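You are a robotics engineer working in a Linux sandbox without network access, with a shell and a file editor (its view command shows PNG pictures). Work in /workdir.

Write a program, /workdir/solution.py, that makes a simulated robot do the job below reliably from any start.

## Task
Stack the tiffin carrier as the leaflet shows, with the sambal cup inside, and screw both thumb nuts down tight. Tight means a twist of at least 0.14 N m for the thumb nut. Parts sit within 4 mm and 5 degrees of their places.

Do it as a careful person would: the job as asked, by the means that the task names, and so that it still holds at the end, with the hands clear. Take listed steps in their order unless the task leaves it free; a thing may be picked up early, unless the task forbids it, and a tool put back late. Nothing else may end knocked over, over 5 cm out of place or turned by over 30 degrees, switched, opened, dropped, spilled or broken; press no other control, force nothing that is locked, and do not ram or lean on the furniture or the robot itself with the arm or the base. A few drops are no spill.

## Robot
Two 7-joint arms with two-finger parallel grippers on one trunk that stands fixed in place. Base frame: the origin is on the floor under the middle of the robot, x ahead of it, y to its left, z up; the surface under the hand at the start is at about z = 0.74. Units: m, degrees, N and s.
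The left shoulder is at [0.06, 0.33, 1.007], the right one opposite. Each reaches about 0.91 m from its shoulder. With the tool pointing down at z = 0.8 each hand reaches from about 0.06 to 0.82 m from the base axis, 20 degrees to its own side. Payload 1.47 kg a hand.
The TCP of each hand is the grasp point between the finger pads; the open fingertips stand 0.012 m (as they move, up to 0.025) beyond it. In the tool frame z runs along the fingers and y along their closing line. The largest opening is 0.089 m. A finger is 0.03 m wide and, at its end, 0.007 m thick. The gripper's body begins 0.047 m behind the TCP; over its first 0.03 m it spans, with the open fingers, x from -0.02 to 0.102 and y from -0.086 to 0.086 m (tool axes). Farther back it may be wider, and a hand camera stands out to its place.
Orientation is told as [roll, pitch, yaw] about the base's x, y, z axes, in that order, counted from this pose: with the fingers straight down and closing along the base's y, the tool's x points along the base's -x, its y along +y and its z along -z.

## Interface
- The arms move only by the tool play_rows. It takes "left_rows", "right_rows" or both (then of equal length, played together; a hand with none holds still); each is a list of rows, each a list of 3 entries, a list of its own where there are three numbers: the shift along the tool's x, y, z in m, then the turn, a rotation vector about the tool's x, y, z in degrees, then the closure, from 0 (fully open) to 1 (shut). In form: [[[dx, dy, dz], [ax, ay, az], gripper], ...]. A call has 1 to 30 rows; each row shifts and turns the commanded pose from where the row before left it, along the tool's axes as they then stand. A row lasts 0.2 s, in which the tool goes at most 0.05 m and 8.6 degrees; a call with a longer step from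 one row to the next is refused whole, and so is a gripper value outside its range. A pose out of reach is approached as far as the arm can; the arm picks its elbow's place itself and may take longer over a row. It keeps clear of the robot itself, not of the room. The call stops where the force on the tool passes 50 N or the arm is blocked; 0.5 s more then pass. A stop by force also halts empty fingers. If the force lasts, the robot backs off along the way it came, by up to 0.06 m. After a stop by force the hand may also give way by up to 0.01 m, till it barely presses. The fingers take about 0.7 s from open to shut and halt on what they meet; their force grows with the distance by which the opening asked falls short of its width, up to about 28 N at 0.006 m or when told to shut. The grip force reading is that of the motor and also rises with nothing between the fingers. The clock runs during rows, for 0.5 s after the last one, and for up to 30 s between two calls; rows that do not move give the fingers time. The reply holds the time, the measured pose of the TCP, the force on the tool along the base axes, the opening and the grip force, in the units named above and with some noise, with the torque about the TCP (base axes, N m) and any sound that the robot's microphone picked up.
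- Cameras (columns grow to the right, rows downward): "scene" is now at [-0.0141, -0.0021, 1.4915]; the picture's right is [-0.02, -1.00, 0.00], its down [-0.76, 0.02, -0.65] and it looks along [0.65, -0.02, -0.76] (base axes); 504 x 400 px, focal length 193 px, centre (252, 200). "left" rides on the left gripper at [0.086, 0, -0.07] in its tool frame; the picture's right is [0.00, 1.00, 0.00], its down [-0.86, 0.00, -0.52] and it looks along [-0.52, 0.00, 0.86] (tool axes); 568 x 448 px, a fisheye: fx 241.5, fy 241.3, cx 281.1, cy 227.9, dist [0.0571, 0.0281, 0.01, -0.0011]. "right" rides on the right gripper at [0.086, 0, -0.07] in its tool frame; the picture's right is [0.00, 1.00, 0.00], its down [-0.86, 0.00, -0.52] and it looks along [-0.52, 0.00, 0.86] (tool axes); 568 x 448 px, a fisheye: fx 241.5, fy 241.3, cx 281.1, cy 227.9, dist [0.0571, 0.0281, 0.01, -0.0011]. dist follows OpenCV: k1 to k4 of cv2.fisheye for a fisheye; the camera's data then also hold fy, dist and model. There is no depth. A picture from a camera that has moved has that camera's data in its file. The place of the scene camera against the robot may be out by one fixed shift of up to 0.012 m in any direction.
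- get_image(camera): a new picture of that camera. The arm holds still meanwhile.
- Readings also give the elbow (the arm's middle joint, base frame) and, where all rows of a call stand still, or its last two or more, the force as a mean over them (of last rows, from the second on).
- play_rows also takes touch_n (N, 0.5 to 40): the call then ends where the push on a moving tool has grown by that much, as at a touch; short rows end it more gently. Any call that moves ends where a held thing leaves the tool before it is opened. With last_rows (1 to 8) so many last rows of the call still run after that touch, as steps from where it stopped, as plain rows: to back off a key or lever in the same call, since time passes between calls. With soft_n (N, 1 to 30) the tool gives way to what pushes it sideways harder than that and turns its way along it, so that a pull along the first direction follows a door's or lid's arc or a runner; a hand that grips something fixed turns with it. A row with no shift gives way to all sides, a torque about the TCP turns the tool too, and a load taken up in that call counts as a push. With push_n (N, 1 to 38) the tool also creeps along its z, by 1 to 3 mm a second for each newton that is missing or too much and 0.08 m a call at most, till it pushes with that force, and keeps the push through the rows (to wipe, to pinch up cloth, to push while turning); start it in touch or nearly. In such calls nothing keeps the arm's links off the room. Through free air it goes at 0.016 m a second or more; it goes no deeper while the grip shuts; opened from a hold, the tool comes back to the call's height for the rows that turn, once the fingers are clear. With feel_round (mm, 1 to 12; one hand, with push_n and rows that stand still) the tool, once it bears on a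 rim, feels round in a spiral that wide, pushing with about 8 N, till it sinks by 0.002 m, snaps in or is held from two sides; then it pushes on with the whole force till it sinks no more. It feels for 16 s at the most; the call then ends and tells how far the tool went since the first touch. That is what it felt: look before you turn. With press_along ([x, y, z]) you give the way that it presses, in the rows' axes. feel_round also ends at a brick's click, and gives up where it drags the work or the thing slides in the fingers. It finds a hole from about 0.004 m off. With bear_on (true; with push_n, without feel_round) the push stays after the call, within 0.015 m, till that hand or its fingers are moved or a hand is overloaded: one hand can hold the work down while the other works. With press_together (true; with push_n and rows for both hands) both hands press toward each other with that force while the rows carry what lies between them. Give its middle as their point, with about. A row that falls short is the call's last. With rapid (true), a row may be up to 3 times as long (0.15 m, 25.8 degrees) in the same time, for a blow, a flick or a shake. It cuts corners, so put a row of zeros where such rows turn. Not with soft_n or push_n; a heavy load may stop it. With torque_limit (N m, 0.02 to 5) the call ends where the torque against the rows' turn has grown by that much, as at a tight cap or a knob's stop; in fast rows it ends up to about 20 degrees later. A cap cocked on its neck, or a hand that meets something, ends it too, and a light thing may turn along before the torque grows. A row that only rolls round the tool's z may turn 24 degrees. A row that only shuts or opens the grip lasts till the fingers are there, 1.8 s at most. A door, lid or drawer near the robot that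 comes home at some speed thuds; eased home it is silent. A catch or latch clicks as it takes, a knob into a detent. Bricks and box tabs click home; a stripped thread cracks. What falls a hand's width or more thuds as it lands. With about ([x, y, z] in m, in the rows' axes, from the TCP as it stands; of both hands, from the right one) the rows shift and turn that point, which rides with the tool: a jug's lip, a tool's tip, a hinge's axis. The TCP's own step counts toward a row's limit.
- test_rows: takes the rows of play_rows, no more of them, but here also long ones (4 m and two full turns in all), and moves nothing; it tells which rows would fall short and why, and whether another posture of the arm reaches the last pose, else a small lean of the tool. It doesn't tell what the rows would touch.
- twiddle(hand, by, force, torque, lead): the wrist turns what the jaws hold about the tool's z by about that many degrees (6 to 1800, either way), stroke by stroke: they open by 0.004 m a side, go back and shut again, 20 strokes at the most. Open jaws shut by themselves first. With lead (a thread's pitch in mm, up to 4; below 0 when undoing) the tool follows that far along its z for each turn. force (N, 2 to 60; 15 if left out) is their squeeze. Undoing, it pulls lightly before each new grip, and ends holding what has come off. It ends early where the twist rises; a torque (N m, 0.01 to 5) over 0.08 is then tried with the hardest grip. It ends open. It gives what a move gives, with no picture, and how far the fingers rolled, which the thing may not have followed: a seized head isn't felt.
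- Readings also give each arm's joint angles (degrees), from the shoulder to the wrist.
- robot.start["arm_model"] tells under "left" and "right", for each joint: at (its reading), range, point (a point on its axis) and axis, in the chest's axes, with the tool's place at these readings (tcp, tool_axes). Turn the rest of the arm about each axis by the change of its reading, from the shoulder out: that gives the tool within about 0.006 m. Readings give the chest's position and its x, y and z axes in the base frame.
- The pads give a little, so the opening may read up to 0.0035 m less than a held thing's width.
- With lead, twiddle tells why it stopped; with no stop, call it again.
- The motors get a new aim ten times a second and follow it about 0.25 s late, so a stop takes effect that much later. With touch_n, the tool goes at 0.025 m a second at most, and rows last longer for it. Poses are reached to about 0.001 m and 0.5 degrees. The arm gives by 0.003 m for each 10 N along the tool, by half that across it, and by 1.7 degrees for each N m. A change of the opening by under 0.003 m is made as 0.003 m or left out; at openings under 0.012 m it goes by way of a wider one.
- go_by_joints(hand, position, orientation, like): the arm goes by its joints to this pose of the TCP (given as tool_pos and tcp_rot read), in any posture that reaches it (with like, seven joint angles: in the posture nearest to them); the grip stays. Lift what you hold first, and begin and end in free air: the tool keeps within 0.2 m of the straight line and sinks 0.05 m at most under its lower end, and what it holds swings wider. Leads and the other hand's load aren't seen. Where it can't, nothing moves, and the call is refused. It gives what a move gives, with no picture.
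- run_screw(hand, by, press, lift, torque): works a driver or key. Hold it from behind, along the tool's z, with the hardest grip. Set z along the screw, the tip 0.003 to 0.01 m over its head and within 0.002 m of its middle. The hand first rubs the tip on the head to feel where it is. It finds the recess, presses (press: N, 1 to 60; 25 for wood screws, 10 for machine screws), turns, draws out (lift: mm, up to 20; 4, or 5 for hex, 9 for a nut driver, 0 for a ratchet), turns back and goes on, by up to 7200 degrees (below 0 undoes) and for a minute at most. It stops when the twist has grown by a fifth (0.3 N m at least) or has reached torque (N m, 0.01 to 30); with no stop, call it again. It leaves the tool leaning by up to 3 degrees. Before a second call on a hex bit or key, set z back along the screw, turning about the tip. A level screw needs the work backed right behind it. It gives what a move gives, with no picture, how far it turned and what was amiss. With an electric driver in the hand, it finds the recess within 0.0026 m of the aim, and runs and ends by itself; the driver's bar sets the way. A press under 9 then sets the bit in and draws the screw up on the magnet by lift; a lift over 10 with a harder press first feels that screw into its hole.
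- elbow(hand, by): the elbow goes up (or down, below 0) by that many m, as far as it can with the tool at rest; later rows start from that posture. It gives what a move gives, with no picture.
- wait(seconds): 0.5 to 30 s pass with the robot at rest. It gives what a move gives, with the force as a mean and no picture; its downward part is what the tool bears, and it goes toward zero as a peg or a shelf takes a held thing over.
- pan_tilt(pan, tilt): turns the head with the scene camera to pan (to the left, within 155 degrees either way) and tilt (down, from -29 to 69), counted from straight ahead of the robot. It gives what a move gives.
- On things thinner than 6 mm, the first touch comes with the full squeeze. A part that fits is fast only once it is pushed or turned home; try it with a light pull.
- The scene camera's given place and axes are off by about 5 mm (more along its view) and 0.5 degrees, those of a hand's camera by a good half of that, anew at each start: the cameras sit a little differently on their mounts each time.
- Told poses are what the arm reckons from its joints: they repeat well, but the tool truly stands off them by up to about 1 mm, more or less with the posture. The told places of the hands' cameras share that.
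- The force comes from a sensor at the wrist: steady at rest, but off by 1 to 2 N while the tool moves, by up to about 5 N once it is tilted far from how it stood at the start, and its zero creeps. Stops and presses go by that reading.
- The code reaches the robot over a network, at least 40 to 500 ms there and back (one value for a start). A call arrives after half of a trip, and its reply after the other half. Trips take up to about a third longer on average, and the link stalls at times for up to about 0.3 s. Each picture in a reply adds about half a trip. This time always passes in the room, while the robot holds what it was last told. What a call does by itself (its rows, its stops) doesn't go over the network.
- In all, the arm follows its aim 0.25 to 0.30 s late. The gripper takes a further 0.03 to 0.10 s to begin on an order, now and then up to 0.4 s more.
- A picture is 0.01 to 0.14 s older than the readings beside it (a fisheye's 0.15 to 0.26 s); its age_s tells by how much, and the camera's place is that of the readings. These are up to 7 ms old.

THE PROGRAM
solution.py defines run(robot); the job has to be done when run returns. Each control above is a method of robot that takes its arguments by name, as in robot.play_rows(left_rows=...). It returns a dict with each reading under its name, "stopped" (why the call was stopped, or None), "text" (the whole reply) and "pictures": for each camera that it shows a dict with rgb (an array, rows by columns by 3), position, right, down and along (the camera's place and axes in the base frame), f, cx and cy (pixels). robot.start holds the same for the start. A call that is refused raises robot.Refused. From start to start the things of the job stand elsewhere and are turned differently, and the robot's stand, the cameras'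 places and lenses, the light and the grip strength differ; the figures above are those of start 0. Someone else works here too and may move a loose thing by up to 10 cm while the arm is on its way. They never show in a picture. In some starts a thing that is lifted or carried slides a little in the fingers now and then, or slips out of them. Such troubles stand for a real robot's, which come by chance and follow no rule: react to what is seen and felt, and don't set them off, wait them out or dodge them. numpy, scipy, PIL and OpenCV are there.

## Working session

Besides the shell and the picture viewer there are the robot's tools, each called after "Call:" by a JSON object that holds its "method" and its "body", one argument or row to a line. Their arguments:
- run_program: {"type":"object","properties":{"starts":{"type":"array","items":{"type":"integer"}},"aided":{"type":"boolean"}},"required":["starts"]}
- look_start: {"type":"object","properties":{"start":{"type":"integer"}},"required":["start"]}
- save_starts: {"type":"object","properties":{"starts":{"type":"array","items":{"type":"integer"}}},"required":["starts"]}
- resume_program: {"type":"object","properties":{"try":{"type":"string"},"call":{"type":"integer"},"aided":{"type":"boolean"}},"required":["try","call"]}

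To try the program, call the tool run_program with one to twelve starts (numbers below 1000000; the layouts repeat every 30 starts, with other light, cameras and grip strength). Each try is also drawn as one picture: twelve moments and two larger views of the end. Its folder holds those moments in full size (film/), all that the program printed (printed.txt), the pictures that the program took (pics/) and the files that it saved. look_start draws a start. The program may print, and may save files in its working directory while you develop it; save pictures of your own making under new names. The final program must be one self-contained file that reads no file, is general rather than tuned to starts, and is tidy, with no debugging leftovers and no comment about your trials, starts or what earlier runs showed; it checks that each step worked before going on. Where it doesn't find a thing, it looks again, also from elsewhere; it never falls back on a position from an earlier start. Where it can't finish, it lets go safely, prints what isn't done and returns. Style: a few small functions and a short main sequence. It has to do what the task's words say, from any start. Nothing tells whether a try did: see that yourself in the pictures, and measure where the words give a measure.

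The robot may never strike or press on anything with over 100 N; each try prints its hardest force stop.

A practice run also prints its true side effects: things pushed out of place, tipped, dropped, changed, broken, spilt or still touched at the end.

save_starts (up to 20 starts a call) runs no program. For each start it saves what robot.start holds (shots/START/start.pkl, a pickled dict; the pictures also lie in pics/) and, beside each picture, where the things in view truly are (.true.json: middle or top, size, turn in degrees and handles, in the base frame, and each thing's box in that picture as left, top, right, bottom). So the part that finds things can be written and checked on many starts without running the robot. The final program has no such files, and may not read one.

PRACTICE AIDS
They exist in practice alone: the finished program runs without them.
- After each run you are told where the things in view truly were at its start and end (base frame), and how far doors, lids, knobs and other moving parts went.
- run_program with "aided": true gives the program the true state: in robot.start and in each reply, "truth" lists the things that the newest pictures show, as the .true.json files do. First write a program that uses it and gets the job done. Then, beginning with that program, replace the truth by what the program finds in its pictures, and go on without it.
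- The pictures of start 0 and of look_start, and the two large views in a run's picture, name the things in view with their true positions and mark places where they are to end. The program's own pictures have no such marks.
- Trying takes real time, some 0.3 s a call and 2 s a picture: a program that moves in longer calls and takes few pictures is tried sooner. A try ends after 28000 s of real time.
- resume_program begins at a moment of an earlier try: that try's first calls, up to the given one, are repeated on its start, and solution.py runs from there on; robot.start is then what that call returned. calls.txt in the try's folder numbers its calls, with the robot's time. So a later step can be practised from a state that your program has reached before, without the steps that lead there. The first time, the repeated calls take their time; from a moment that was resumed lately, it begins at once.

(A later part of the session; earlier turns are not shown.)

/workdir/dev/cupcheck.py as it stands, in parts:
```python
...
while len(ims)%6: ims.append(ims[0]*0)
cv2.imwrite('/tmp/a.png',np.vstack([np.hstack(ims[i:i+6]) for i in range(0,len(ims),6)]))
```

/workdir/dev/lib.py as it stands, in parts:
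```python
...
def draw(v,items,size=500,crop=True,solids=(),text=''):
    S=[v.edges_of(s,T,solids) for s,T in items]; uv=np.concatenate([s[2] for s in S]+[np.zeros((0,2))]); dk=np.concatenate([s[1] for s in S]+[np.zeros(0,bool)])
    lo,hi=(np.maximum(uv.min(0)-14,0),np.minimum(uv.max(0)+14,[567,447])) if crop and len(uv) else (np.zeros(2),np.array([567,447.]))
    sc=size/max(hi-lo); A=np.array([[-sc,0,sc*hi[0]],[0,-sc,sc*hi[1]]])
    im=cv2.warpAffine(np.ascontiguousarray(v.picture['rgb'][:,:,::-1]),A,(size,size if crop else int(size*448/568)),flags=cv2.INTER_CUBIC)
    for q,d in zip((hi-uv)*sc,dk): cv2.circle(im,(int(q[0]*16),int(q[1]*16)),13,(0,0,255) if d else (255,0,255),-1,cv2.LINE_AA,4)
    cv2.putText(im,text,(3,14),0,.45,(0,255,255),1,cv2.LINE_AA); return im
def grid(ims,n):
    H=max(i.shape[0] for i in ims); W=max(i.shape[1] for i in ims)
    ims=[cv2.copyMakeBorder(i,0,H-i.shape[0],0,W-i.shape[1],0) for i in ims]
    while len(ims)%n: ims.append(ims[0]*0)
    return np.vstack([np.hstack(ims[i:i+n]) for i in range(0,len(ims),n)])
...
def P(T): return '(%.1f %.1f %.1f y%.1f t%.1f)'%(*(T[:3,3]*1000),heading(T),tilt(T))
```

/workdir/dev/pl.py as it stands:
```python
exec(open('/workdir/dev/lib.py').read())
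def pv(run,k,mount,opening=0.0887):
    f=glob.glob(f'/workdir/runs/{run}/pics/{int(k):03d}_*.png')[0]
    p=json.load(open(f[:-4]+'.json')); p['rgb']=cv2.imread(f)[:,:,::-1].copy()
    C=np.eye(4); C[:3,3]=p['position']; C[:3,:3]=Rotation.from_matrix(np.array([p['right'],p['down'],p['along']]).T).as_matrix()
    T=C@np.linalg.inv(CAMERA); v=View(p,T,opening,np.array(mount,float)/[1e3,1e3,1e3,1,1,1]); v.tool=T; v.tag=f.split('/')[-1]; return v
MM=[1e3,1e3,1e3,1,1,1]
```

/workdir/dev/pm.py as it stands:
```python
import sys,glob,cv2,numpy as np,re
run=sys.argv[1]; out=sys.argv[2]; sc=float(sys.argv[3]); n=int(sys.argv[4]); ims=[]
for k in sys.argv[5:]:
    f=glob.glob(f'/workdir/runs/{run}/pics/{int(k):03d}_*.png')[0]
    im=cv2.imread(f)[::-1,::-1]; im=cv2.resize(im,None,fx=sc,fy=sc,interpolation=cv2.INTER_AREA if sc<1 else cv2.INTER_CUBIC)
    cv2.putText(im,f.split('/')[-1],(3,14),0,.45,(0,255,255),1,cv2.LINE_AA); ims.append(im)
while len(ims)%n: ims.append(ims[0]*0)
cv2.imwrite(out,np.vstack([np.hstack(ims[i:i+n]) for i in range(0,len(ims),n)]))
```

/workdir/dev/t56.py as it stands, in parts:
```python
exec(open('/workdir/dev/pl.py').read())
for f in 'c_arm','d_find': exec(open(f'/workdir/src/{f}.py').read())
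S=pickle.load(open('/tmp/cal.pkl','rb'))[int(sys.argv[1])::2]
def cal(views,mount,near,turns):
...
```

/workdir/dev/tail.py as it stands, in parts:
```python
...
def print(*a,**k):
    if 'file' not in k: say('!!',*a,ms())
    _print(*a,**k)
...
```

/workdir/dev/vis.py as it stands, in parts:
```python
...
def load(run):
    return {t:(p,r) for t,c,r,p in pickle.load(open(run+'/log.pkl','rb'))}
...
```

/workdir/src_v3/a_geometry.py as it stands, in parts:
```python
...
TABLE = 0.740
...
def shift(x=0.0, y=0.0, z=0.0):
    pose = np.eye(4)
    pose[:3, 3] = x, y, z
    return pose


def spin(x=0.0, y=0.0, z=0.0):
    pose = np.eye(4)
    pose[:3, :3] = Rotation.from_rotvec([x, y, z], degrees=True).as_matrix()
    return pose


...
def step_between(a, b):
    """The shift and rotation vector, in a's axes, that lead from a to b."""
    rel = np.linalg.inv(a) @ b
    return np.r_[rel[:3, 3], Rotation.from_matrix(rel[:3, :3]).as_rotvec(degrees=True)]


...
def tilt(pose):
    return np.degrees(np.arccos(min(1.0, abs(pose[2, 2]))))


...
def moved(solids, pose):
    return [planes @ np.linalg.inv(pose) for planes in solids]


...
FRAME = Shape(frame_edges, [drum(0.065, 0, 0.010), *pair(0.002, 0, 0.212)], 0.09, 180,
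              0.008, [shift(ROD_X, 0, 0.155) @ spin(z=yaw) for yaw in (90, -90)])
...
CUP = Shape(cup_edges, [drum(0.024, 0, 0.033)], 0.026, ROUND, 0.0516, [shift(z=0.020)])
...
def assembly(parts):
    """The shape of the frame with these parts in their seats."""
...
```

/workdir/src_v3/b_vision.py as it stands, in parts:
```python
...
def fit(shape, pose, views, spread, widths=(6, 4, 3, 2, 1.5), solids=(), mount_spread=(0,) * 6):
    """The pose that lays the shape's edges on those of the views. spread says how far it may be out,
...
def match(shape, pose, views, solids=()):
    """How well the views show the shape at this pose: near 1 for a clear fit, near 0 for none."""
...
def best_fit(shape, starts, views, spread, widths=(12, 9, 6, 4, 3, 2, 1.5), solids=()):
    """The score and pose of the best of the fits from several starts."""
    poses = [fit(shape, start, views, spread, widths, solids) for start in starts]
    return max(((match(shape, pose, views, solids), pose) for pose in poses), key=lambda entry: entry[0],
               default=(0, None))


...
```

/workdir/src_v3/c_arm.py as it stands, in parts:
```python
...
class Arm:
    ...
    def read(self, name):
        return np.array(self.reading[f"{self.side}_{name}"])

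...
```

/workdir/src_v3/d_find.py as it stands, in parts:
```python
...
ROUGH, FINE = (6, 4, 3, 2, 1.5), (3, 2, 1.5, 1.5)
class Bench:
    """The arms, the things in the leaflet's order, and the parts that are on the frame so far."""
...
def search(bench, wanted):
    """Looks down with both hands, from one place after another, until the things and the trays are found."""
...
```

View /tmp/b.png

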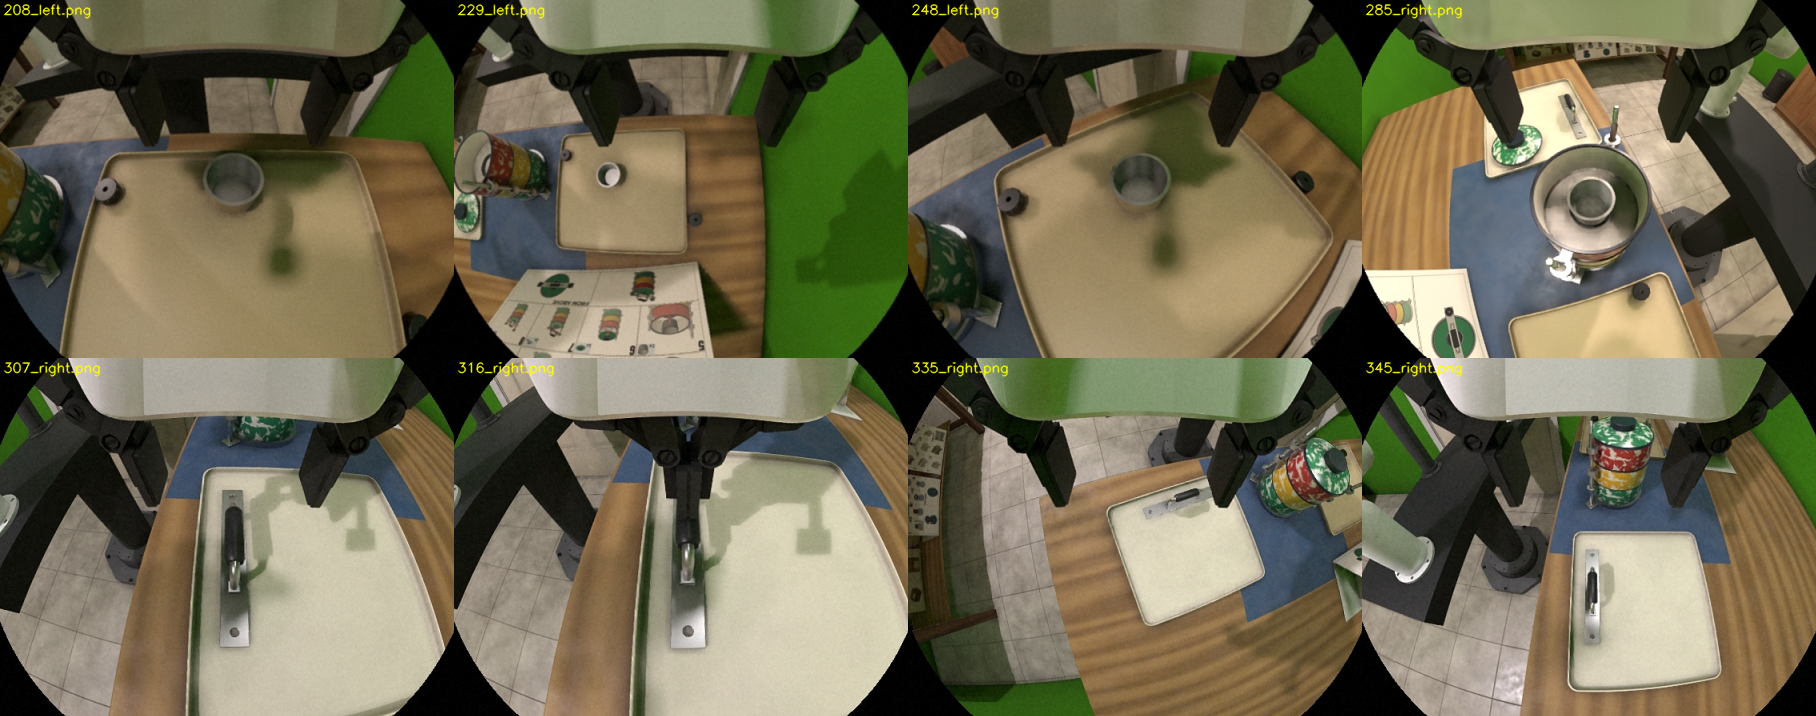

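Call:
{"method": "run_program", "body": {
  "starts": [1060,1061,1062,1063,1064,1065,1066,1067,1068,1069,1070,1071],
  "aided": false
}}

```text
start 1060: the program ran to its end; ended at 1015 s after 441 calls; force stops 0; side effects: none; picture: runs/047_start1060/film.png
truly, at the start (base frame, m): carrier frame middle [0.67, 0.019, 0.847], turned 180.0 degrees; green tiffin tin middle [0.666, -0.317, 0.773], turned -5.0 degrees; yellow tiffin tin middle [0.649, 0.384, 0.773], turned 2.0 degrees; red tiffin tin middle [0.654, 0.234, 0.773], turned 2.0 degrees; sambal cup middle [0.531, 0.305, 0.761], turned -178.0 degrees; tiffin lid middle [0.703, -0.176, 0.76], turned 175.0 degrees; carrying handle middle [0.549, -0.219, 0.769], turned -95.0 degrees; thumb nut middle [0.519, 0.39, 0.752], turned -178.0 degrees; thumb nut middle [0.524, 0.22, 0.752], turned -178.0 degrees; beige tray middle [0.616, 0.308, 0.747], turned -88.0 degrees; cream tray middle [0.642, -0.247, 0.747], turned -95.0 degrees
truly, at the end (base frame, m): carrier frame middle [0.558, 0.055, 0.847], turned -176.0 degrees; green tiffin tin middle [0.559, 0.056, 0.774], turned 4.0 degrees; yellow tiffin tin middle [0.56, 0.055, 0.826], turned 5.0 degrees; red tiffin tin middle [0.56, 0.056, 0.878], turned 4.0 degrees; tiffin lid middle [0.559, 0.057, 0.917], turned -176.0 degrees; carrying handle middle [0.559, 0.056, 0.958], turned -176.0 degrees; thumb nut middle [0.481, 0.05, 0.946], turned 155.0 degrees; thumb nut middle [0.636, 0.061, 0.946], turned -168.0 degrees; beige tray middle [0.616, 0.308, 0.747], turned -88.0 degrees; cream tray middle [0.642, -0.247, 0.747], turned -95.0 degrees
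The carrier is stacked and both thumb nuts are tight.

start 1061: the program ran to its end; ended at 1144 s after 492 calls; force stops 0; side effects: none; picture: runs/047_start1061/film.png
truly, at the start (base frame, m): carrier frame middle [0.733, 0.019, 0.847], turned -96.0 degrees; green tiffin tin middle [0.711, -0.324, 0.773], turned 5.0 degrees; yellow tiffin tin middle [0.702, 0.392, 0.773], turned 3.0 degrees; red tiffin tin middle [0.71, 0.243, 0.773], turned 3.0 degrees; sambal cup middle [0.586, 0.311, 0.761], turned -177.0 degrees; tiffin lid middle [0.725, -0.18, 0.76], turned -175.0 degrees; carrying handle middle [0.58, -0.247, 0.769], turned -85.0 degrees; thumb nut middle [0.581, 0.225, 0.752], turned -177.0 degrees; beige tray middle [0.671, 0.316, 0.747], turned -87.0 degrees
truly, at the end (base frame, m): carrier frame middle [0.586, 0.027, 0.847], turned -95.0 degrees; green tiffin tin middle [0.587, 0.027, 0.774], turned 85.0 degrees; yellow tiffin tin middle [0.585, 0.027, 0.826], turned -95.0 degrees; red tiffin tin middle [0.586, 0.027, 0.878], turned -95.0 degrees; tiffin lid middle [0.588, 0.027, 0.917], turned -125.0 degrees; carrying handle middle [0.586, 0.028, 0.958], turned 85.0 degrees; thumb nut middle [0.58, -0.051, 0.946], turned 25.0 degrees; thumb nut middle [0.592, 0.105, 0.946], turned 115.0 degrees; beige tray middle [0.671, 0.316, 0.747], turned -87.0 degrees; cream tray middle [0.676, -0.259, 0.747], turned -85.0 degrees
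truly, parts that move: hall door lever turns from 0 (shut) to 40 (open) degrees: -0 at the start, -0 to -0 on the way, -0 at the end
Trouble: the handle has moved
Trouble: the handle does not sit in its place
The carrier is stacked and both thumb nuts are tight.

start 1062: the program ran to its end; ended at 991 s after 449 calls; force stops 0; side effects: none; picture: runs/047_start1062/film.png
truly, at the start (base frame, m): carrier frame middle [0.612, -0.063, 0.847], turned 57.0 degrees; green tiffin tin middle [0.663, -0.421, 0.773], turned 1.0 degrees; yellow tiffin tin middle [0.665, 0.295, 0.773], turned 0.0 degrees; red tiffin tin middle [0.665, 0.145, 0.773], turned 0.0 degrees; sambal cup middle [0.545, 0.22, 0.761], turned 180.0 degrees; tiffin lid middle [0.685, -0.277, 0.76], turned -179.0 degrees; carrying handle middle [0.529, -0.375, 0.769], turned 101.0 degrees; thumb nut middle [0.492, 0.389, 0.748], turned -70.0 degrees; thumb nut middle [0.516, 0.087, 0.752], turned -19.0 degrees; beige tray middle [0.63, 0.22, 0.747], turned -90.0 degrees; cream tray middle [0.631, -0.353, 0.747], turned -89.0 degrees
truly, at the end (base frame, m): carrier frame middle [0.572, -0.036, 0.847], turned 55.0 degrees; green tiffin tin middle [0.572, -0.035, 0.774], turned 55.0 degrees; yellow tiffin tin middle [0.573, -0.035, 0.826], turned 55.0 degrees; red tiffin tin middle [0.572, -0.036, 0.878], turned 55.0 degrees; tiffin lid middle [0.572, -0.035, 0.917], turned -156.0 degrees; carrying handle middle [0.572, -0.035, 0.958], turned -126.0 degrees; thumb nut middle [0.616, 0.028, 0.946], turned 14.0 degrees; thumb nut middle [0.527, -0.099, 0.946], turned 157.0 degrees; cream tray middle [0.631, -0.353, 0.747], turned -89.0 degrees; beige tray middle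 [0.63, 0.22, 0.747], turned -90.0 degrees
truly, parts that move: hall door lever turns from 0 (shut) to 40 (open) degrees: -0 at the start, -0 to -0 on the way, -0 at the end
The carrier is stacked and both thumb nuts are tight.

start 1063: the program ran to its end; ended at 887 s after 420 calls; force stops 0; side effects: none; picture: runs/047_start1063/film.png
truly, at the start (base frame, m): carrier frame middle [0.668, -0.008, 0.847], turned -86.0 degrees; green tiffin tin middle [0.71, -0.363, 0.773], turned -3.0 degrees; yellow tiffin tin middle [0.708, 0.34, 0.773], turned 3.0 degrees; red tiffin tin middle [0.715, 0.19, 0.773], turned 3.0 degrees; sambal cup middle [0.592, 0.26, 0.761], turned -177.0 degrees; tiffin lid middle [0.743, -0.222, 0.76], turned 177.0 degrees; carrying handle middle [0.59, -0.268, 0.769], turned -93.0 degrees; thumb nut middle [0.578, 0.344, 0.752], turned -177.0 degrees; thumb nut middle [0.586, 0.174, 0.752], turned -177.0 degrees; beige tray middle [0.677, 0.264, 0.747], turned -87.0 degrees
truly, at the end (base frame, m): carrier frame middle [0.602, -0.004, 0.847], turned -121.0 degrees; green tiffin tin middle [0.604, -0.003, 0.774], turned 59.0 degrees; yellow tiffin tin middle [0.603, -0.003, 0.826], turned 59.0 degrees; red tiffin tin middle [0.603, -0.005, 0.878], turned 59.0 degrees; sambal cup middle [0.603, -0.005, 0.876], turned 78.0 degrees; tiffin lid middle [0.743, -0.222, 0.76], turned 177.0 degrees; carrying handle middle [0.59, -0.268, 0.769], turned -93.0 degrees; thumb nut middle [0.578, 0.344, 0.752], turned -177.0 degrees; thumb nut middle [0.586, 0.174, 0.752], turned -177.0 degrees; beige tray middle [0.677, 0.264, 0.747], turned -87.0 degrees; cream tray middle [0.684, -0.293, 0.747], turned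 -93.0 degrees; tiffin leaflet middle [0.982, 0.238, 0.873], turned -85.0 degrees
truly, parts that move: hall door lever turns from 0 (shut) to 40 (open) degrees: -0 at the start, -0 to -0 on the way, -0 at the end
Trouble: the sambal cup is not where it was seen
Trouble: the sambal cup does not sit in its place
Trouble: the sambal cup does not sit in its place
Trouble: the sambal cup does not sit in its place
Trouble: the sambal cup is not where it was seen
Trouble: the sambal cup does not sit in its place
Trouble: the sambal cup does not show clearly
Trouble: the sambal cup does not sit in its place
Trouble: the sambal cup does not show clearly
Trouble: the sambal cup does not sit in its place
Trouble: the sambal cup is not where it was seen
Trouble: the sambal cup does not sit in its place
Trouble: the sambal cup is not on the carrier
Not done: put on the sambal cup, put on the lid, put on the handle, put on the first thumb nut, put on the second thumb nut, tighten the first thumb nut, tighten the second thumb nut

start 1064: the program ran to its end; ended at 1004 s after 456 calls; force stops 0; side effects: none; picture: runs/047_start1064/film.png
truly, at the start (base frame, m): carrier frame middle [0.7, -0.103, 0.847], turned -177.0 degrees; green tiffin tin middle [0.737, -0.423, 0.773], turned 2.0 degrees; yellow tiffin tin middle [0.715, 0.295, 0.773], turned 0.0 degrees; red tiffin tin middle [0.715, 0.145, 0.773], turned 0.0 degrees; sambal cup middle [0.595, 0.22, 0.761], turned -180.0 degrees; tiffin lid middle [0.758, -0.279, 0.76], turned -178.0 degrees; carrying handle middle [0.609, -0.339, 0.769], turned -88.0 degrees; thumb nut middle [0.585, 0.305, 0.752], turned -180.0 degrees; thumb nut middle [0.585, 0.135, 0.752], turned -180.0 degrees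; beige tray middle [0.68, 0.22, 0.747], turned -90.0 degrees
truly, at the end (base frame, m): carrier frame middle [0.591, -0.031, 0.847], turned -123.0 degrees; green tiffin tin middle [0.592, -0.031, 0.774], turned 57.0 degrees; yellow tiffin tin middle [0.59, -0.032, 0.826], turned 57.0 degrees; red tiffin tin middle [0.591, -0.032, 0.878], turned 57.0 degrees; tiffin lid middle [0.591, -0.031, 0.917], turned -153.0 degrees; carrying handle middle [0.592, -0.031, 0.958], turned 57.0 degrees; thumb nut middle [0.633, 0.035, 0.946], turned -152.0 degrees; thumb nut middle [0.548, -0.096, 0.946], turned -2.0 degrees; beige tray middle [0.68, 0.22, 0.747], turned -90.0 degrees; cream tray middle [0.705, -0.356, 0.747], turned -88.0 degrees; hall door lever middle [0.189, 0.572, 1.021], turned to -0.0 degrees (shut 0.0, open 40.0)
truly, parts that move: hall door lever turns from 0 (shut) to 40 (open) degrees: -0 at the start, -0 to -0 on the way, -0 at the end
The carrier is stacked and both thumb nuts are tight.

start 1065: the program ran to its end; ended at 1027 s after 450 calls; force stops 0; side effects: none; picture: runs/047_start1065/film.png
truly, at the start (base frame, m): carrier frame middle [0.67, -0.072, 0.847], turned -174.0 degrees; green tiffin tin middle [0.677, -0.415, 0.773], turned -1.0 degrees; yellow tiffin tin middle [0.66, 0.286, 0.773], turned 2.0 degrees; red tiffin tin middle [0.667, 0.136, 0.773], turned 2.0 degrees; sambal cup middle [0.544, 0.206, 0.761], turned -178.0 degrees; tiffin lid middle [0.704, -0.272, 0.76], turned 179.0 degrees; carrying handle middle [0.553, -0.325, 0.769], turned -91.0 degrees; thumb nut middle [0.572, 0.39, 0.748], turned -60.0 degrees; thumb nut middle [0.537, 0.121, 0.752], turned -178.0 degrees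; beige tray middle [0.629, 0.21, 0.747], turned -88.0 degrees; cream tray middle [0.648, -0.346, 0.747], turned -91.0 degrees; hall door lever middle [0.139, 0.572, 1.021], turned to -0.0 degrees (shut 0.0, open 40.0)
truly, at the end (base frame, m): carrier frame middle [0.565, -0.038, 0.847], turned -134.0 degrees; green tiffin tin middle [0.565, -0.037, 0.774], turned 46.0 degrees; yellow tiffin tin middle [0.567, -0.039, 0.826], turned 45.0 degrees; red tiffin tin middle [0.566, -0.039, 0.878], turned 45.0 degrees; tiffin lid middle [0.566, -0.038, 0.917], turned -165.0 degrees; carrying handle middle [0.566, -0.037, 0.958], turned -134.0 degrees; thumb nut middle [0.511, -0.094, 0.946], turned -147.0 degrees; thumb nut middle [0.62, 0.017, 0.946], turned -143.0 degrees; beige tray middle [0.629, 0.21, 0.747], turned -88.0 degrees; cream tray middle [0.648, -0.346, 0.747], turned -91.0 degrees
truly, parts that move: hall door lever turns from 0 (shut) to 40 (open) degrees: -0 at the start, -0 to -0 on the way, -0 at the end
The carrier is stacked and both thumb nuts are tight.

start 1066: the program ran to its end; ended at 1067 s after 442 calls; force stops 0; side effects: none; picture: runs/047_start1066/film.png
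truly, at the start (base frame, m): carrier frame middle [0.599, 0.1, 0.847], turned 103.0 degrees; green tiffin tin middle [0.66, -0.268, 0.773], turned 0.0 degrees; yellow tiffin tin middle [0.664, 0.447, 0.773], turned -2.0 degrees; red tiffin tin middle [0.659, 0.297, 0.773], turned -2.0 degrees; sambal cup middle [0.542, 0.376, 0.761], turned 178.0 degrees; tiffin lid middle [0.685, -0.125, 0.76], turned 180.0 degrees; carrying handle middle [0.535, -0.18, 0.769], turned -90.0 degrees; thumb nut middle [0.534, 0.461, 0.752], turned 178.0 degrees; thumb nut middle [0.535, 0.26, 0.752], turned 175.0 degrees; beige tray middle [0.627, 0.373, 0.747], turned -92.0 degrees; cream tray middle [0.63, -0.2, 0.747], turned -90.0 degrees
truly, at the end (base frame, m): carrier frame middle [0.567, 0.064, 0.847], turned 102.0 degrees; green tiffin tin middle [0.567, 0.063, 0.774], turned -79.0 degrees; yellow tiffin tin middle [0.567, 0.062, 0.826], turned -79.0 degrees; red tiffin tin middle [0.567, 0.062, 0.878], turned -79.0 degrees; tiffin lid middle [0.568, 0.062, 0.917], turned 161.0 degrees; carrying handle middle [0.567, 0.062, 0.958], turned -78.0 degrees; thumb nut middle [0.583, -0.013, 0.946], turned 143.0 degrees; thumb nut middle [0.551, 0.14, 0.946], turned 41.0 degrees; beige tray middle [0.627, 0.373, 0.747], turned -92.0 degrees; cream tray middle [0.63, -0.2, 0.747], turned -90.0 degrees
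The carrier is stacked and both thumb nuts are tight.

start 1067: the program ran to its end; ended at 1460 s after 658 calls; force stops 0; side effects: none; picture: runs/047_start1067/film.png
truly, at the start (base frame, m): carrier frame middle [0.651, -0.027, 0.847], turned -25.0 degrees; green tiffin tin middle [0.727, -0.364, 0.773], turned -1.0 degrees; yellow tiffin tin middle [0.71, 0.341, 0.773], turned -5.0 degrees; red tiffin tin middle [0.698, 0.191, 0.773], turned -5.0 degrees; sambal cup middle [0.584, 0.276, 0.761], turned 175.0 degrees; tiffin lid middle [0.755, -0.222, 0.76], turned 179.0 degrees; carrying handle middle [0.604, -0.273, 0.769], turned -91.0 degrees; thumb nut middle [0.581, 0.361, 0.752], turned 175.0 degrees; thumb nut middle [0.54, 0.148, 0.752], turned 0.0 degrees; beige tray middle [0.669, 0.269, 0.747], turned -95.0 degrees
truly, at the end (base frame, m): carrier frame middle [0.594, 0.001, 0.847], turned 61.0 degrees; green tiffin tin middle [0.595, 0.001, 0.774], turned 60.0 degrees; yellow tiffin tin middle [0.594, 0.002, 0.826], turned 60.0 degrees; red tiffin tin middle [0.594, 0.0, 0.878], turned 60.0 degrees; tiffin lid middle [0.595, 0.001, 0.917], turned -154.0 degrees; carrying handle middle [0.594, 0.002, 0.958], turned -120.0 degrees; thumb nut middle [0.555, -0.067, 0.946], turned 78.0 degrees; thumb nut middle [0.908, 0.579, 0.754], turned 100.0 degrees; cream tray middle [0.699, -0.295, 0.747], turned -91.0 degrees; beige tray middle [0.668, 0.269, 0.747], turned -95.0 degrees
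truly, parts that move: hall door lever turns from 0 (shut) to 40 (open) degrees: -0 at the start, -0 to -0 on the way, -0 at the end
Trouble: stopped in row 1 (left hand): the held thing left the tool; the commanded pose is now the measured one
Trouble: the second thumb nut does not sit in its place
Trouble: the second thumb nut is not where it was seen
Trouble: the second thumb nut does not sit in its place
Trouble: the second thumb nut does not show clearly
Trouble: the second thumb nut does not sit in its place
Trouble: the second thumb nut does not show clearly
Trouble: the second thumb nut does not sit in its place
Trouble: the second thumb nut does not show clearly
Trouble: the second thumb nut does not sit in its place
Trouble: the second thumb nut is not where it was seen
Trouble: the second thumb nut does not sit in its place
Trouble: the second thumb nut is not on the carrier
Not done: put on the second thumb nut, tighten the second thumb nut

start 1068: the program ran to its end; ended at 1071 s after 471 calls; force stops 0; side effects: none; picture: runs/047_start1068/film.png
truly, at the start (base frame, m): carrier frame middle [0.601, 0.079, 0.847], turned 154.0 degrees; green tiffin tin middle [0.66, -0.268, 0.773], turned 0.0 degrees; yellow tiffin tin middle [0.653, 0.439, 0.773], turned 7.0 degrees; red tiffin tin middle [0.671, 0.29, 0.773], turned 7.0 degrees; sambal cup middle [0.543, 0.35, 0.761], turned -173.0 degrees; tiffin lid middle [0.685, -0.125, 0.76], turned 180.0 degrees; carrying handle middle [0.535, -0.18, 0.769], turned -90.0 degrees; thumb nut middle [0.523, 0.433, 0.752], turned -173.0 degrees; thumb nut middle [0.543, 0.264, 0.752], turned -173.0 degrees; cream tray middle [0.63, -0.2, 0.747], turned -90.0 degrees; beige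 tray middle [0.627, 0.36, 0.747], turned -83.0 degrees
truly, at the end (base frame, m): carrier frame middle [0.559, 0.073, 0.847], turned 155.0 degrees; green tiffin tin middle [0.56, 0.074, 0.774], turned -25.0 degrees; yellow tiffin tin middle [0.56, 0.074, 0.826], turned -25.0 degrees; red tiffin tin middle [0.56, 0.073, 0.878], turned -25.0 degrees; tiffin lid middle [0.559, 0.073, 0.917], turned -148.0 degrees; carrying handle middle [0.559, 0.072, 0.958], turned 155.0 degrees; thumb nut middle [0.488, 0.106, 0.946], turned 155.0 degrees; thumb nut middle [0.63, 0.04, 0.946], turned 158.0 degrees; beige tray middle [0.627, 0.36, 0.747], turned -83.0 degrees; cream tray middle [0.63, -0.2, 0.747], turned -90.0 degrees
Trouble: the fingers do not close on the lid
Trouble: the lid does not sit in its place
The carrier is stacked and both thumb nuts are tight.

start 1069: the program ran to its end; ended at 1170 s after 427 calls; force stops 0; side effects: none; picture: runs/047_start1069/film.png
truly, at the start (base frame, m): carrier frame middle [0.595, 0.015, 0.847], turned -98.0 degrees; green tiffin tin middle [0.61, -0.318, 0.773], turned 0.0 degrees; yellow tiffin tin middle [0.606, 0.384, 0.773], turned 1.0 degrees; red tiffin tin middle [0.609, 0.234, 0.773], turned 1.0 degrees; sambal cup middle [0.488, 0.307, 0.761], turned -179.0 degrees; tiffin lid middle [0.635, -0.175, 0.76], turned 180.0 degrees; carrying handle middle [0.485, -0.23, 0.769], turned -90.0 degrees; thumb nut middle [0.476, 0.392, 0.752], turned -179.0 degrees; thumb nut middle [0.479, 0.222, 0.752], turned -179.0 degrees; beige tray middle [0.573, 0.309, 0.747], turned -89.0 degrees; cream tray middle [0.58, -0.25, 0.747], turned -90.0 degrees
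truly, at the end (base frame, m): carrier frame middle [0.595, 0.016, 0.847], turned -97.0 degrees; green tiffin tin middle [0.596, 0.017, 0.774], turned 83.0 degrees; yellow tiffin tin middle [0.596, 0.017, 0.826], turned 82.0 degrees; red tiffin tin middle [0.595, 0.017, 0.878], turned 82.0 degrees; tiffin lid middle [0.595, 0.016, 0.917], turned 173.0 degrees; carrying handle middle [0.596, 0.016, 0.958], turned -98.0 degrees; thumb nut middle [0.585, -0.061, 0.946], turned 113.0 degrees; thumb nut middle [0.605, 0.094, 0.946], turned 113.0 degrees; beige tray middle [0.573, 0.309, 0.747], turned -89.0 degrees; cream tray middle [0.58, -0.25, 0.747], turned -90.0 degrees
The carrier is stacked and both thumb nuts are tight.

start 1070: the program ran to its end; ended at 1195 s after 509 calls; force stops 0; side effects: none; picture: runs/047_start1070/film.png
truly, at the start (base frame, m): carrier frame middle [0.608, 0.084, 0.847], turned 148.0 degrees; green tiffin tin middle [0.662, -0.271, 0.773], turned 1.0 degrees; yellow tiffin tin middle [0.675, 0.448, 0.773], turned 0.0 degrees; red tiffin tin middle [0.674, 0.298, 0.773], turned 0.0 degrees; sambal cup middle [0.555, 0.373, 0.761], turned 180.0 degrees; tiffin lid middle [0.684, -0.128, 0.76], turned -179.0 degrees; carrying handle middle [0.535, -0.186, 0.769], turned -89.0 degrees; thumb nut middle [0.545, 0.458, 0.752], turned 180.0 degrees; thumb nut middle [0.544, 0.288, 0.752], turned 180.0 degrees
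truly, at the end (base frame, m): carrier frame middle [0.556, 0.064, 0.847], turned 147.0 degrees; green tiffin tin middle [0.557, 0.064, 0.774], turned -33.0 degrees; yellow tiffin tin middle [0.557, 0.064, 0.826], turned -33.0 degrees; red tiffin tin middle [0.557, 0.064, 0.878], turned -33.0 degrees; tiffin lid middle [0.557, 0.064, 0.917], turned -154.0 degrees; carrying handle middle [0.557, 0.064, 0.958], turned 147.0 degrees; thumb nut middle [0.621, 0.022, 0.946], turned 147.0 degrees; thumb nut middle [0.491, 0.107, 0.946], turned 146.0 degrees; cream tray middle [0.63, -0.204, 0.747], turned -89.0 degrees; beige tray middle [0.64, 0.373, 0.747], turned -90.0 degrees
truly, parts that move: hall door lever turns from 0 (shut) to 40 (open) degrees: -0 at the start, -0 to -0 on the way, -0 at the end
Trouble: the green tin is not where it was seen
Trouble: the green tin does not sit in its place
Trouble: the handle is out of reach
Trouble: the handle does not sit in its place
The carrier is stacked and both thumb nuts are tight.

start 1071: the program ran to its end; ended at 990 s after 456 calls; force stops 0; side effects: none; picture: runs/047_start1071/film.png
truly, at the start (base frame, m): carrier frame middle [0.757, -0.014, 0.847], turned 131.0 degrees; green tiffin tin middle [0.76, -0.368, 0.773], turned 0.0 degrees; yellow tiffin tin middle [0.76, 0.348, 0.773], turned -3.0 degrees; red tiffin tin middle [0.752, 0.198, 0.773], turned -3.0 degrees; sambal cup middle [0.636, 0.279, 0.761], turned 177.0 degrees; tiffin lid middle [0.755, -0.228, 0.76], turned -91.0 degrees; carrying handle middle [0.635, -0.28, 0.769], turned -90.0 degrees; thumb nut middle [0.63, 0.365, 0.752], turned 177.0 degrees; thumb nut middle [0.602, 0.148, 0.752], turned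 79.0 degrees; beige tray middle [0.721, 0.275, 0.747], turned -93.0 degrees
truly, at the end (base frame, m): carrier frame middle [0.635, 0.007, 0.847], turned 63.0 degrees; green tiffin tin middle [0.636, 0.007, 0.774], turned 63.0 degrees; yellow tiffin tin middle [0.636, 0.007, 0.826], turned 63.0 degrees; red tiffin tin middle [0.636, 0.006, 0.878], turned 63.0 degrees; tiffin lid middle [0.636, 0.007, 0.917], turned -58.0 degrees; carrying handle middle [0.636, 0.006, 0.958], turned -117.0 degrees; thumb nut middle [0.67, 0.076, 0.946], turned -147.0 degrees; thumb nut middle [0.6, -0.063, 0.946], turned -95.0 degrees; beige tray middle [0.721, 0.275, 0.747], turned -93.0 degrees; cream tray middle [0.73, -0.3, 0.747], turned -90.0 degrees
truly, parts that move: hall door lever turns from 0 (shut) to 40 (open) degrees: -0 at the start, -0 to -0 on the way, -0 at the end
The carrier is stacked and both thumb nuts are tight.
```

```bash
cd /workdir; cat > dev/ls.py <<'E'
import sys,glob,json,numpy as np
for f in sorted(glob.glob(f'/workdir/runs/{sys.argv[1]}/pics/*.json')):
    k=int(f.split('/')[-1].split('_')[0])
    if int(sys.argv[2])<=k<=int(sys.argv[3]): print(f.split('/')[-1][:-5][:5],np.round(json.load(open(f))['position'],2).tolist(),end='; ')
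print()
E
python dev/ls.py 047_start1063 195 300; python dev/ls.py 047_start1067 385 470; grep -n "" runs/047_start1067/calls.txt | tail -1
```

```text
202_l [0.68, 0.02, 1.08]; 205_l [0.62, -0.09, 1.08]; 209_l [0.68, 0.26, 1.1]; 213_l [0.68, 0.26, 0.92]; 218_l [0.69, 0.01, 1.08]; 222_l [0.62, -0.09, 1.08]; 225_l [0.62, 0.4, 1.15]; 229_r [0.62, -0.41, 1.15]; 233_l [0.74, 0.25, 1.1]; 237_l [0.74, 0.25, 0.92]; 245_l [0.74, 0.25, 0.89]; 251_l [0.6, -0.09, 1.04]; 264_l [0.62, -0.09, 1.08]; 268_l [0.68, 0.02, 1.08]; 273_r [0.62, 0.08, 1.08]; 276_r [0.69, -0.02, 1.08]; 281_l [0.5, 0.36, 1.15]; 284_r [0.5, -0.36, 1.15]; 288_l [0.68, 0.28, 1.15]; 291_r [0.68, -0.28, 1.15]; 294_l [0.54, 0.22, 1.15]; 299_r [0.54, -0.22, 1.15]; 
389_l [0.68, 0.02, 1.08]; 392_l [0.62, -0.08, 1.08]; 397_r [0.58, 0.02, 1.08]; 400_r [0.64, -0.09, 1.08]; 427_r [0.64, -0.09, 1.08]; 430_r [0.58, 0.02, 1.08]; 435_l [0.66, -0.01, 1.08]; 438_l [0.72, 0.1, 1.08]; 441_l [0.5, 0.22, 1.1]; 446_l [0.55, 0.23, 0.91]; 455_l [0.55, 0.23, 0.88]; 465_l [0.71, 0.1, 1.08]; 468_l [0.66, -0.01, 1.08]; 
658:658 1459.8 s get_image
```

```bash
cd /workdir; python dev/pm.py 047_start1063 /tmp/b1.png 0.8 4 251 264 268 276; python dev/ls.py 047_start1067 470 560;  python dev/pm.py 047_start1067 /tmp/b2.png 0.8 4 446 455 465 $(ls runs/047_start1067/pics/*left.png | sed 's#.*/##;s/_.*//' | awk '$1>470' | head -5); python -c "
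import cv2,numpy as np
cv2.imwrite('/tmp/b.png',np.vstack([cv2.imread('/tmp/b1.png'),cv2.imread('/tmp/b2.png')]))"; sed -n '452,472p' runs/047_start1067/calls.txt | tr '\n' ';'
```

```text
471_l [0.62, 0.4, 1.15]; 475_r [0.62, -0.4, 1.15]; 478_l [0.5, 0.36, 1.15]; 481_r [0.5, -0.36, 1.15]; 484_l [0.68, 0.28, 1.15]; 487_r [0.68, -0.28, 1.15]; 490_l [0.54, 0.22, 1.15]; 494_r [0.54, -0.22, 1.15]; 499_r [0.69, 0.04, 1.08]; 502_r [0.62, 0.14, 1.08]; 505_r [0.56, -0.58, 1.11]; 509_r [0.69, 0.04, 1.08]; 512_r [0.63, 0.14, 1.08]; 516_l [0.62, 0.12, 1.15]; 520_r [0.62, -0.12, 1.15]; 525_l [0.62, 0.4, 1.15]; 528_r [0.62, -0.4, 1.15]; 531_l [0.5, 0.36, 1.15]; 534_r [0.5, -0.36, 1.15]; 537_l [0.68, 0.28, 1.15]; 540_r [0.68, -0.28, 1.15]; 543_r [0.56, -0.58, 1.11]; 547_r [0.69, 0.04, 1.08]; 551_r [0.62, 0.14, 1.08]; 555_l [0.54, 0.22, 1.15]; 559_r [0.54, -0.22, 1.15]; 
452 998.8 s wait;453 999.2 s get_image;454 1007.6 s go_by_joints;455 1009.0 s wait;456 1009.4 s get_image;457 1012.2 s go_by_joints;458 1013.5 s play_rows;459 1014.9 s wait;460 1015.2 s get_image;461 1018.8 s play_rows;462 1020.1 s wait;463 1020.5 s get_image;464 1027.8 s go_by_joints;465 1029.4 s go_by_joints;466 1030.8 s wait;467 1031.2 s get_image;468 1035.7 s go_by_joints;469 1037.3 s go_by_joints;470 1038.7 s wait;471 1039.0 s get_image;472 1045.5 s go_by_joints;
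```

View /tmp/b.png

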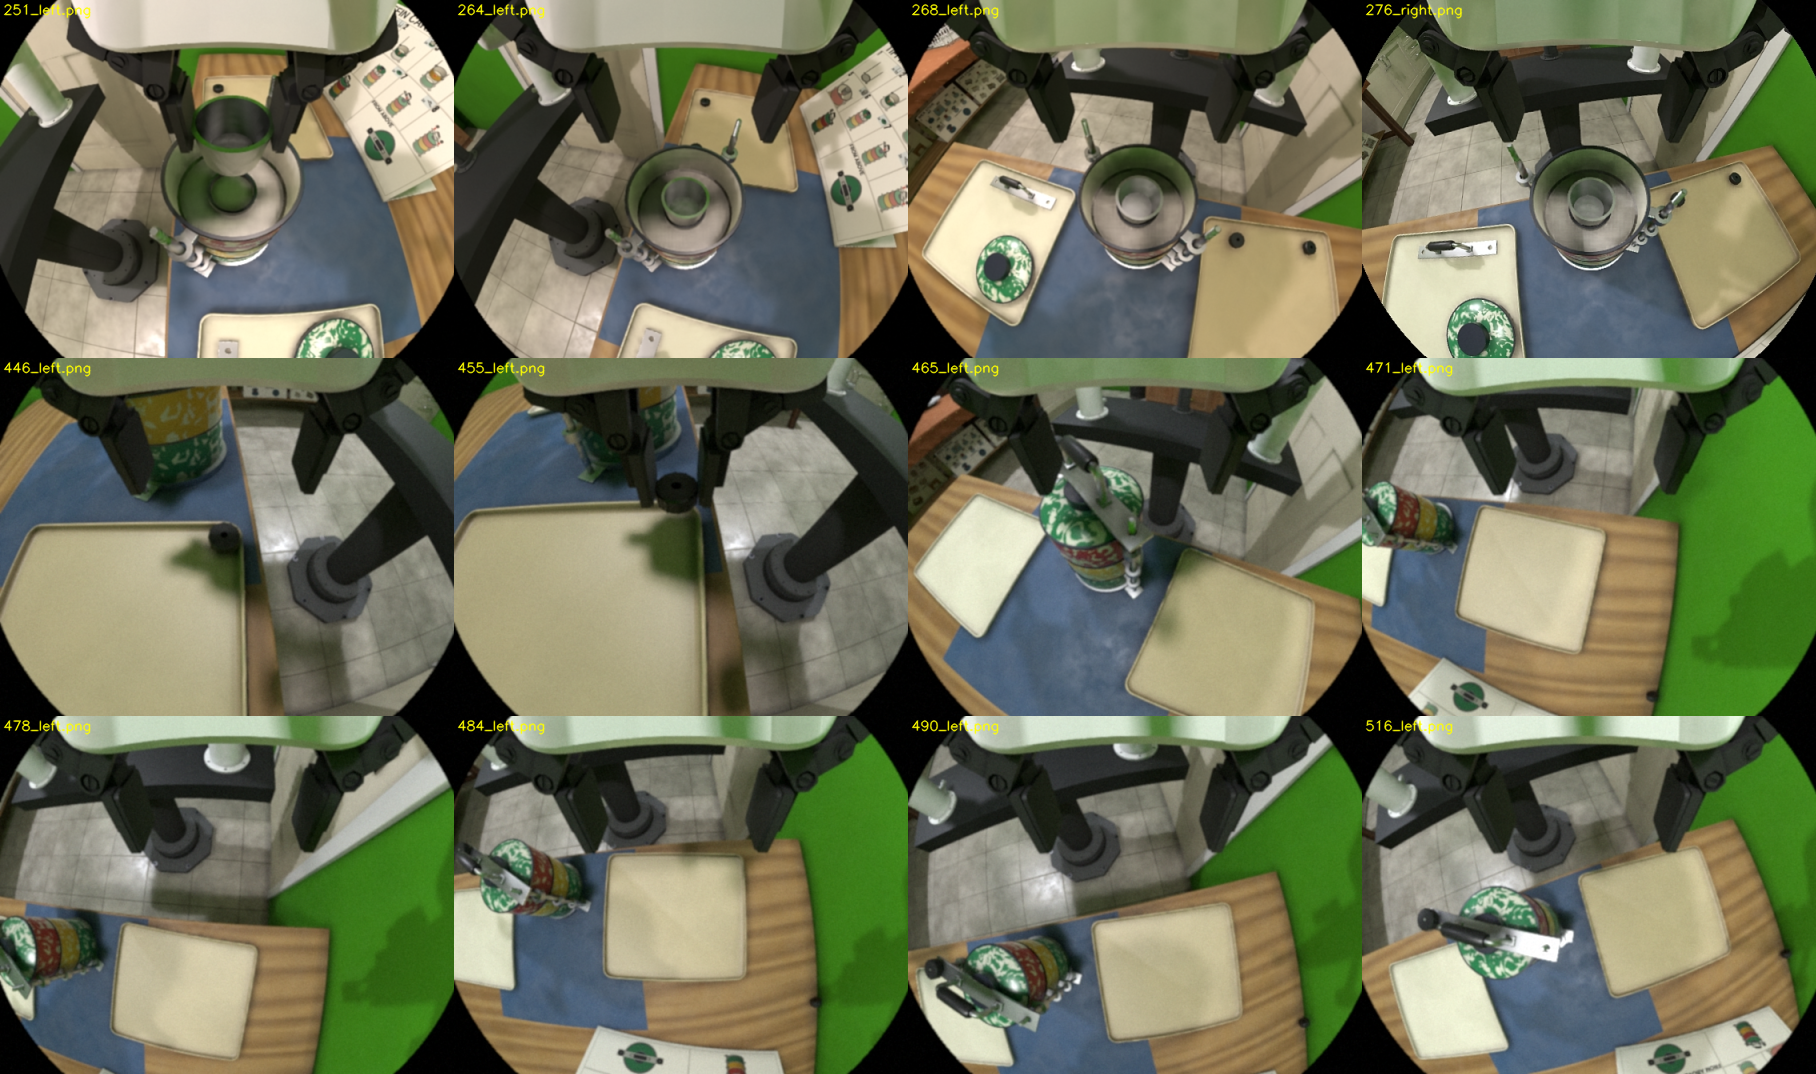

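```bash
cd /workdir; python dev/ls.py 047_start1063 1 80; cat > dev/t58.py <<'E'
exec(open('/workdir/dev/pl.py').read())
for f in 'c_arm','d_find','e_task': exec(open(f'/workdir/src/{f}.py').read())
s=open('/workdir/dev/t56.py').read(); exec(s[s.index('def cal'):s.index('R=[]')])
run='047_start1063'; F=shift(.602,-.004,TABLE)@spin(z=59)
K=[int(f.split('/')[-1][:3]) for f in sorted(glob.glob(f'/workdir/runs/{run}/pics/*.json')) if abs(json.load(open(f))['position'][2]-1.08)<.004][:6]; print(K)
M={}
for side,ks in (('l',K[:3]),('r',K[3:])):
    m=np.zeros(6); vs=[pv(run,k,[0]*6) for k in ks]
    for v in vs: v.mount=m
    p=cal(vs,m,F,(0,-3,3,-6,6)); M[side]=m*MM; print(side,M[side],P(p),match(FRAME,p,vs))
class R: start={}
b=Bench(R()); ims=[]
for side,ks in (('l',(264,268)),('r',(273,276))):
    views=[pv(run,k,M[side]) for k in ks]; part=b.parts[3]; others=b.parts[:3]
    starts=[F@spin(z=yaw) for yaw in (0,-5,5,-10,10)]
    fits=[(*best_fit(shape,starts,views,[0.005,0.005,0,0,0,3]),shape) for shape in (assembly(others),assembly(others+[part]))]
    score,pose,shape=max(fits,key=lambda e:e[0]); fp=fit(FRAME,pose,views,[0.001,0.001,0,0,0,0.7],FINE,moved(shape.solids,pose)); seat=fp@shift(*part.seat)
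    sc,p=best_fit(CUP,[seat],views,[.003,.003,.004,2,2,0],ROUGH); print(side,[round(f[0],2) for f in fits],P(fp),round(sc,2),step_between(seat,p)*MM,tilt(p))
    ims+=[draw(v,[(CUP,p)],400) for v in views]
cv2.imwrite('/tmp/a.png',grid(ims,4))
E
python dev/t58.py; grep -h "seated sambal" runs/0{27,28,30,31,40,45}*/dev.txt | python -c "
import sys,re,numpy as np
A=np.array([[float(x) for x in re.search(r'\[(.*?)\]',l).group(1).split()] for l in sys.stdin]); print(len(A)); print(np.percentile(np.c_[np.hypot(A[:,0],A[:,1]),A[:,2],np.hypot(A[:,3],A[:,4])],[0,5,50,95,100],axis=0).round(1))"
for p in "\w* tin" lid handle "\w* thumb nut"; do echo $p; grep -h "seated $p" runs/0{27,28,30,31,40,45}*/dev.txt | python -c "
import sys,re,numpy as np
A=np.array([[float(x) for x in re.search(r'\[(.*?)\]',l).group(1).split()] for l in sys.stdin]); print(np.percentile(np.c_[np.hypot(A[:,0],A[:,1]),A[:,2],np.hypot(A[:,3],A[:,4])],[0,50,95,100],axis=0).round(1).tolist())"; done
```

```text
005_l [0.54, 0.22, 1.15]; 010_r [0.54, -0.22, 1.15]; 015_l [0.62, 0.11, 1.15]; 020_r [0.62, -0.12, 1.15]; 025_l [0.75, 0.08, 1.1]; 030_l [0.74, 0.08, 1.05]; 054_l [0.55, -0.08, 1.08]; 058_l [0.67, -0.05, 1.08]; 061_l [0.64, 0.07, 1.08]; 067_r [0.65, -0.08, 1.08]; 071_r [0.68, 0.04, 1.08]; 074_r [0.56, 0.07, 1.08]; 078_r [0.8, -0.31, 1.1]; 
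[54, 58, 61, 67, 71, 74]
l [ 2.1476 -0.1586 -1.7281  0.1204  0.0676  0.0427] (599.9 -4.7 740.0 y59.2 t0.0) 0.7077453868345653
r [-0.6075 -0.4674 -1.1433 -0.095   0.0607 -0.0023] (601.9 -4.2 740.0 y59.2 t0.0) 0.6993684224646507
l [np.float64(0.58), np.float64(0.58)] (600.2 -4.9 740.0 y58.7 t0.0) 0.75 [-2.5956 -0.9315  1.6942 -1.7097  5.8521 -0.    ] 6.0966919004542
r [np.float64(0.64), np.float64(0.64)] (602.1 -4.0 740.0 y58.8 t0.0) 0.84 [-1.9814 -0.946   1.9814 -1.6813  5.1224  0.    ] 5.391279725925688
55
[[ 0.1 -4.   0. ]
 [ 0.3 -1.9  0.3]
 [ 0.7 -0.7  0.7]
 [ 1.5  0.3  1.3]
 [ 2.3  1.9  3.6]]
\w* tin
[[0.2, -4.5, 0.0], [1.1, -1.2, 0.3], [1.8, -0.5, 0.8], [2.3, 0.0, 2.9]]
lid
[[0.1, -2.2, 0.0], [0.7, -1.1, 0.2], [1.2, -0.2, 0.4], [1.8, -0.2, 0.4]]
handle
[[0.1, -2.2, 0.0], [0.9, -0.7, 0.2], [1.5, 0.5, 1.0], [2.9, 0.7, 1.6]]
\w* thumb nut
[[0.0, -5.3, 0.1], [0.5, -1.2, 1.6], [1.3, 0.3, 2.6], [3.0, 1.4, 4.1]]
```

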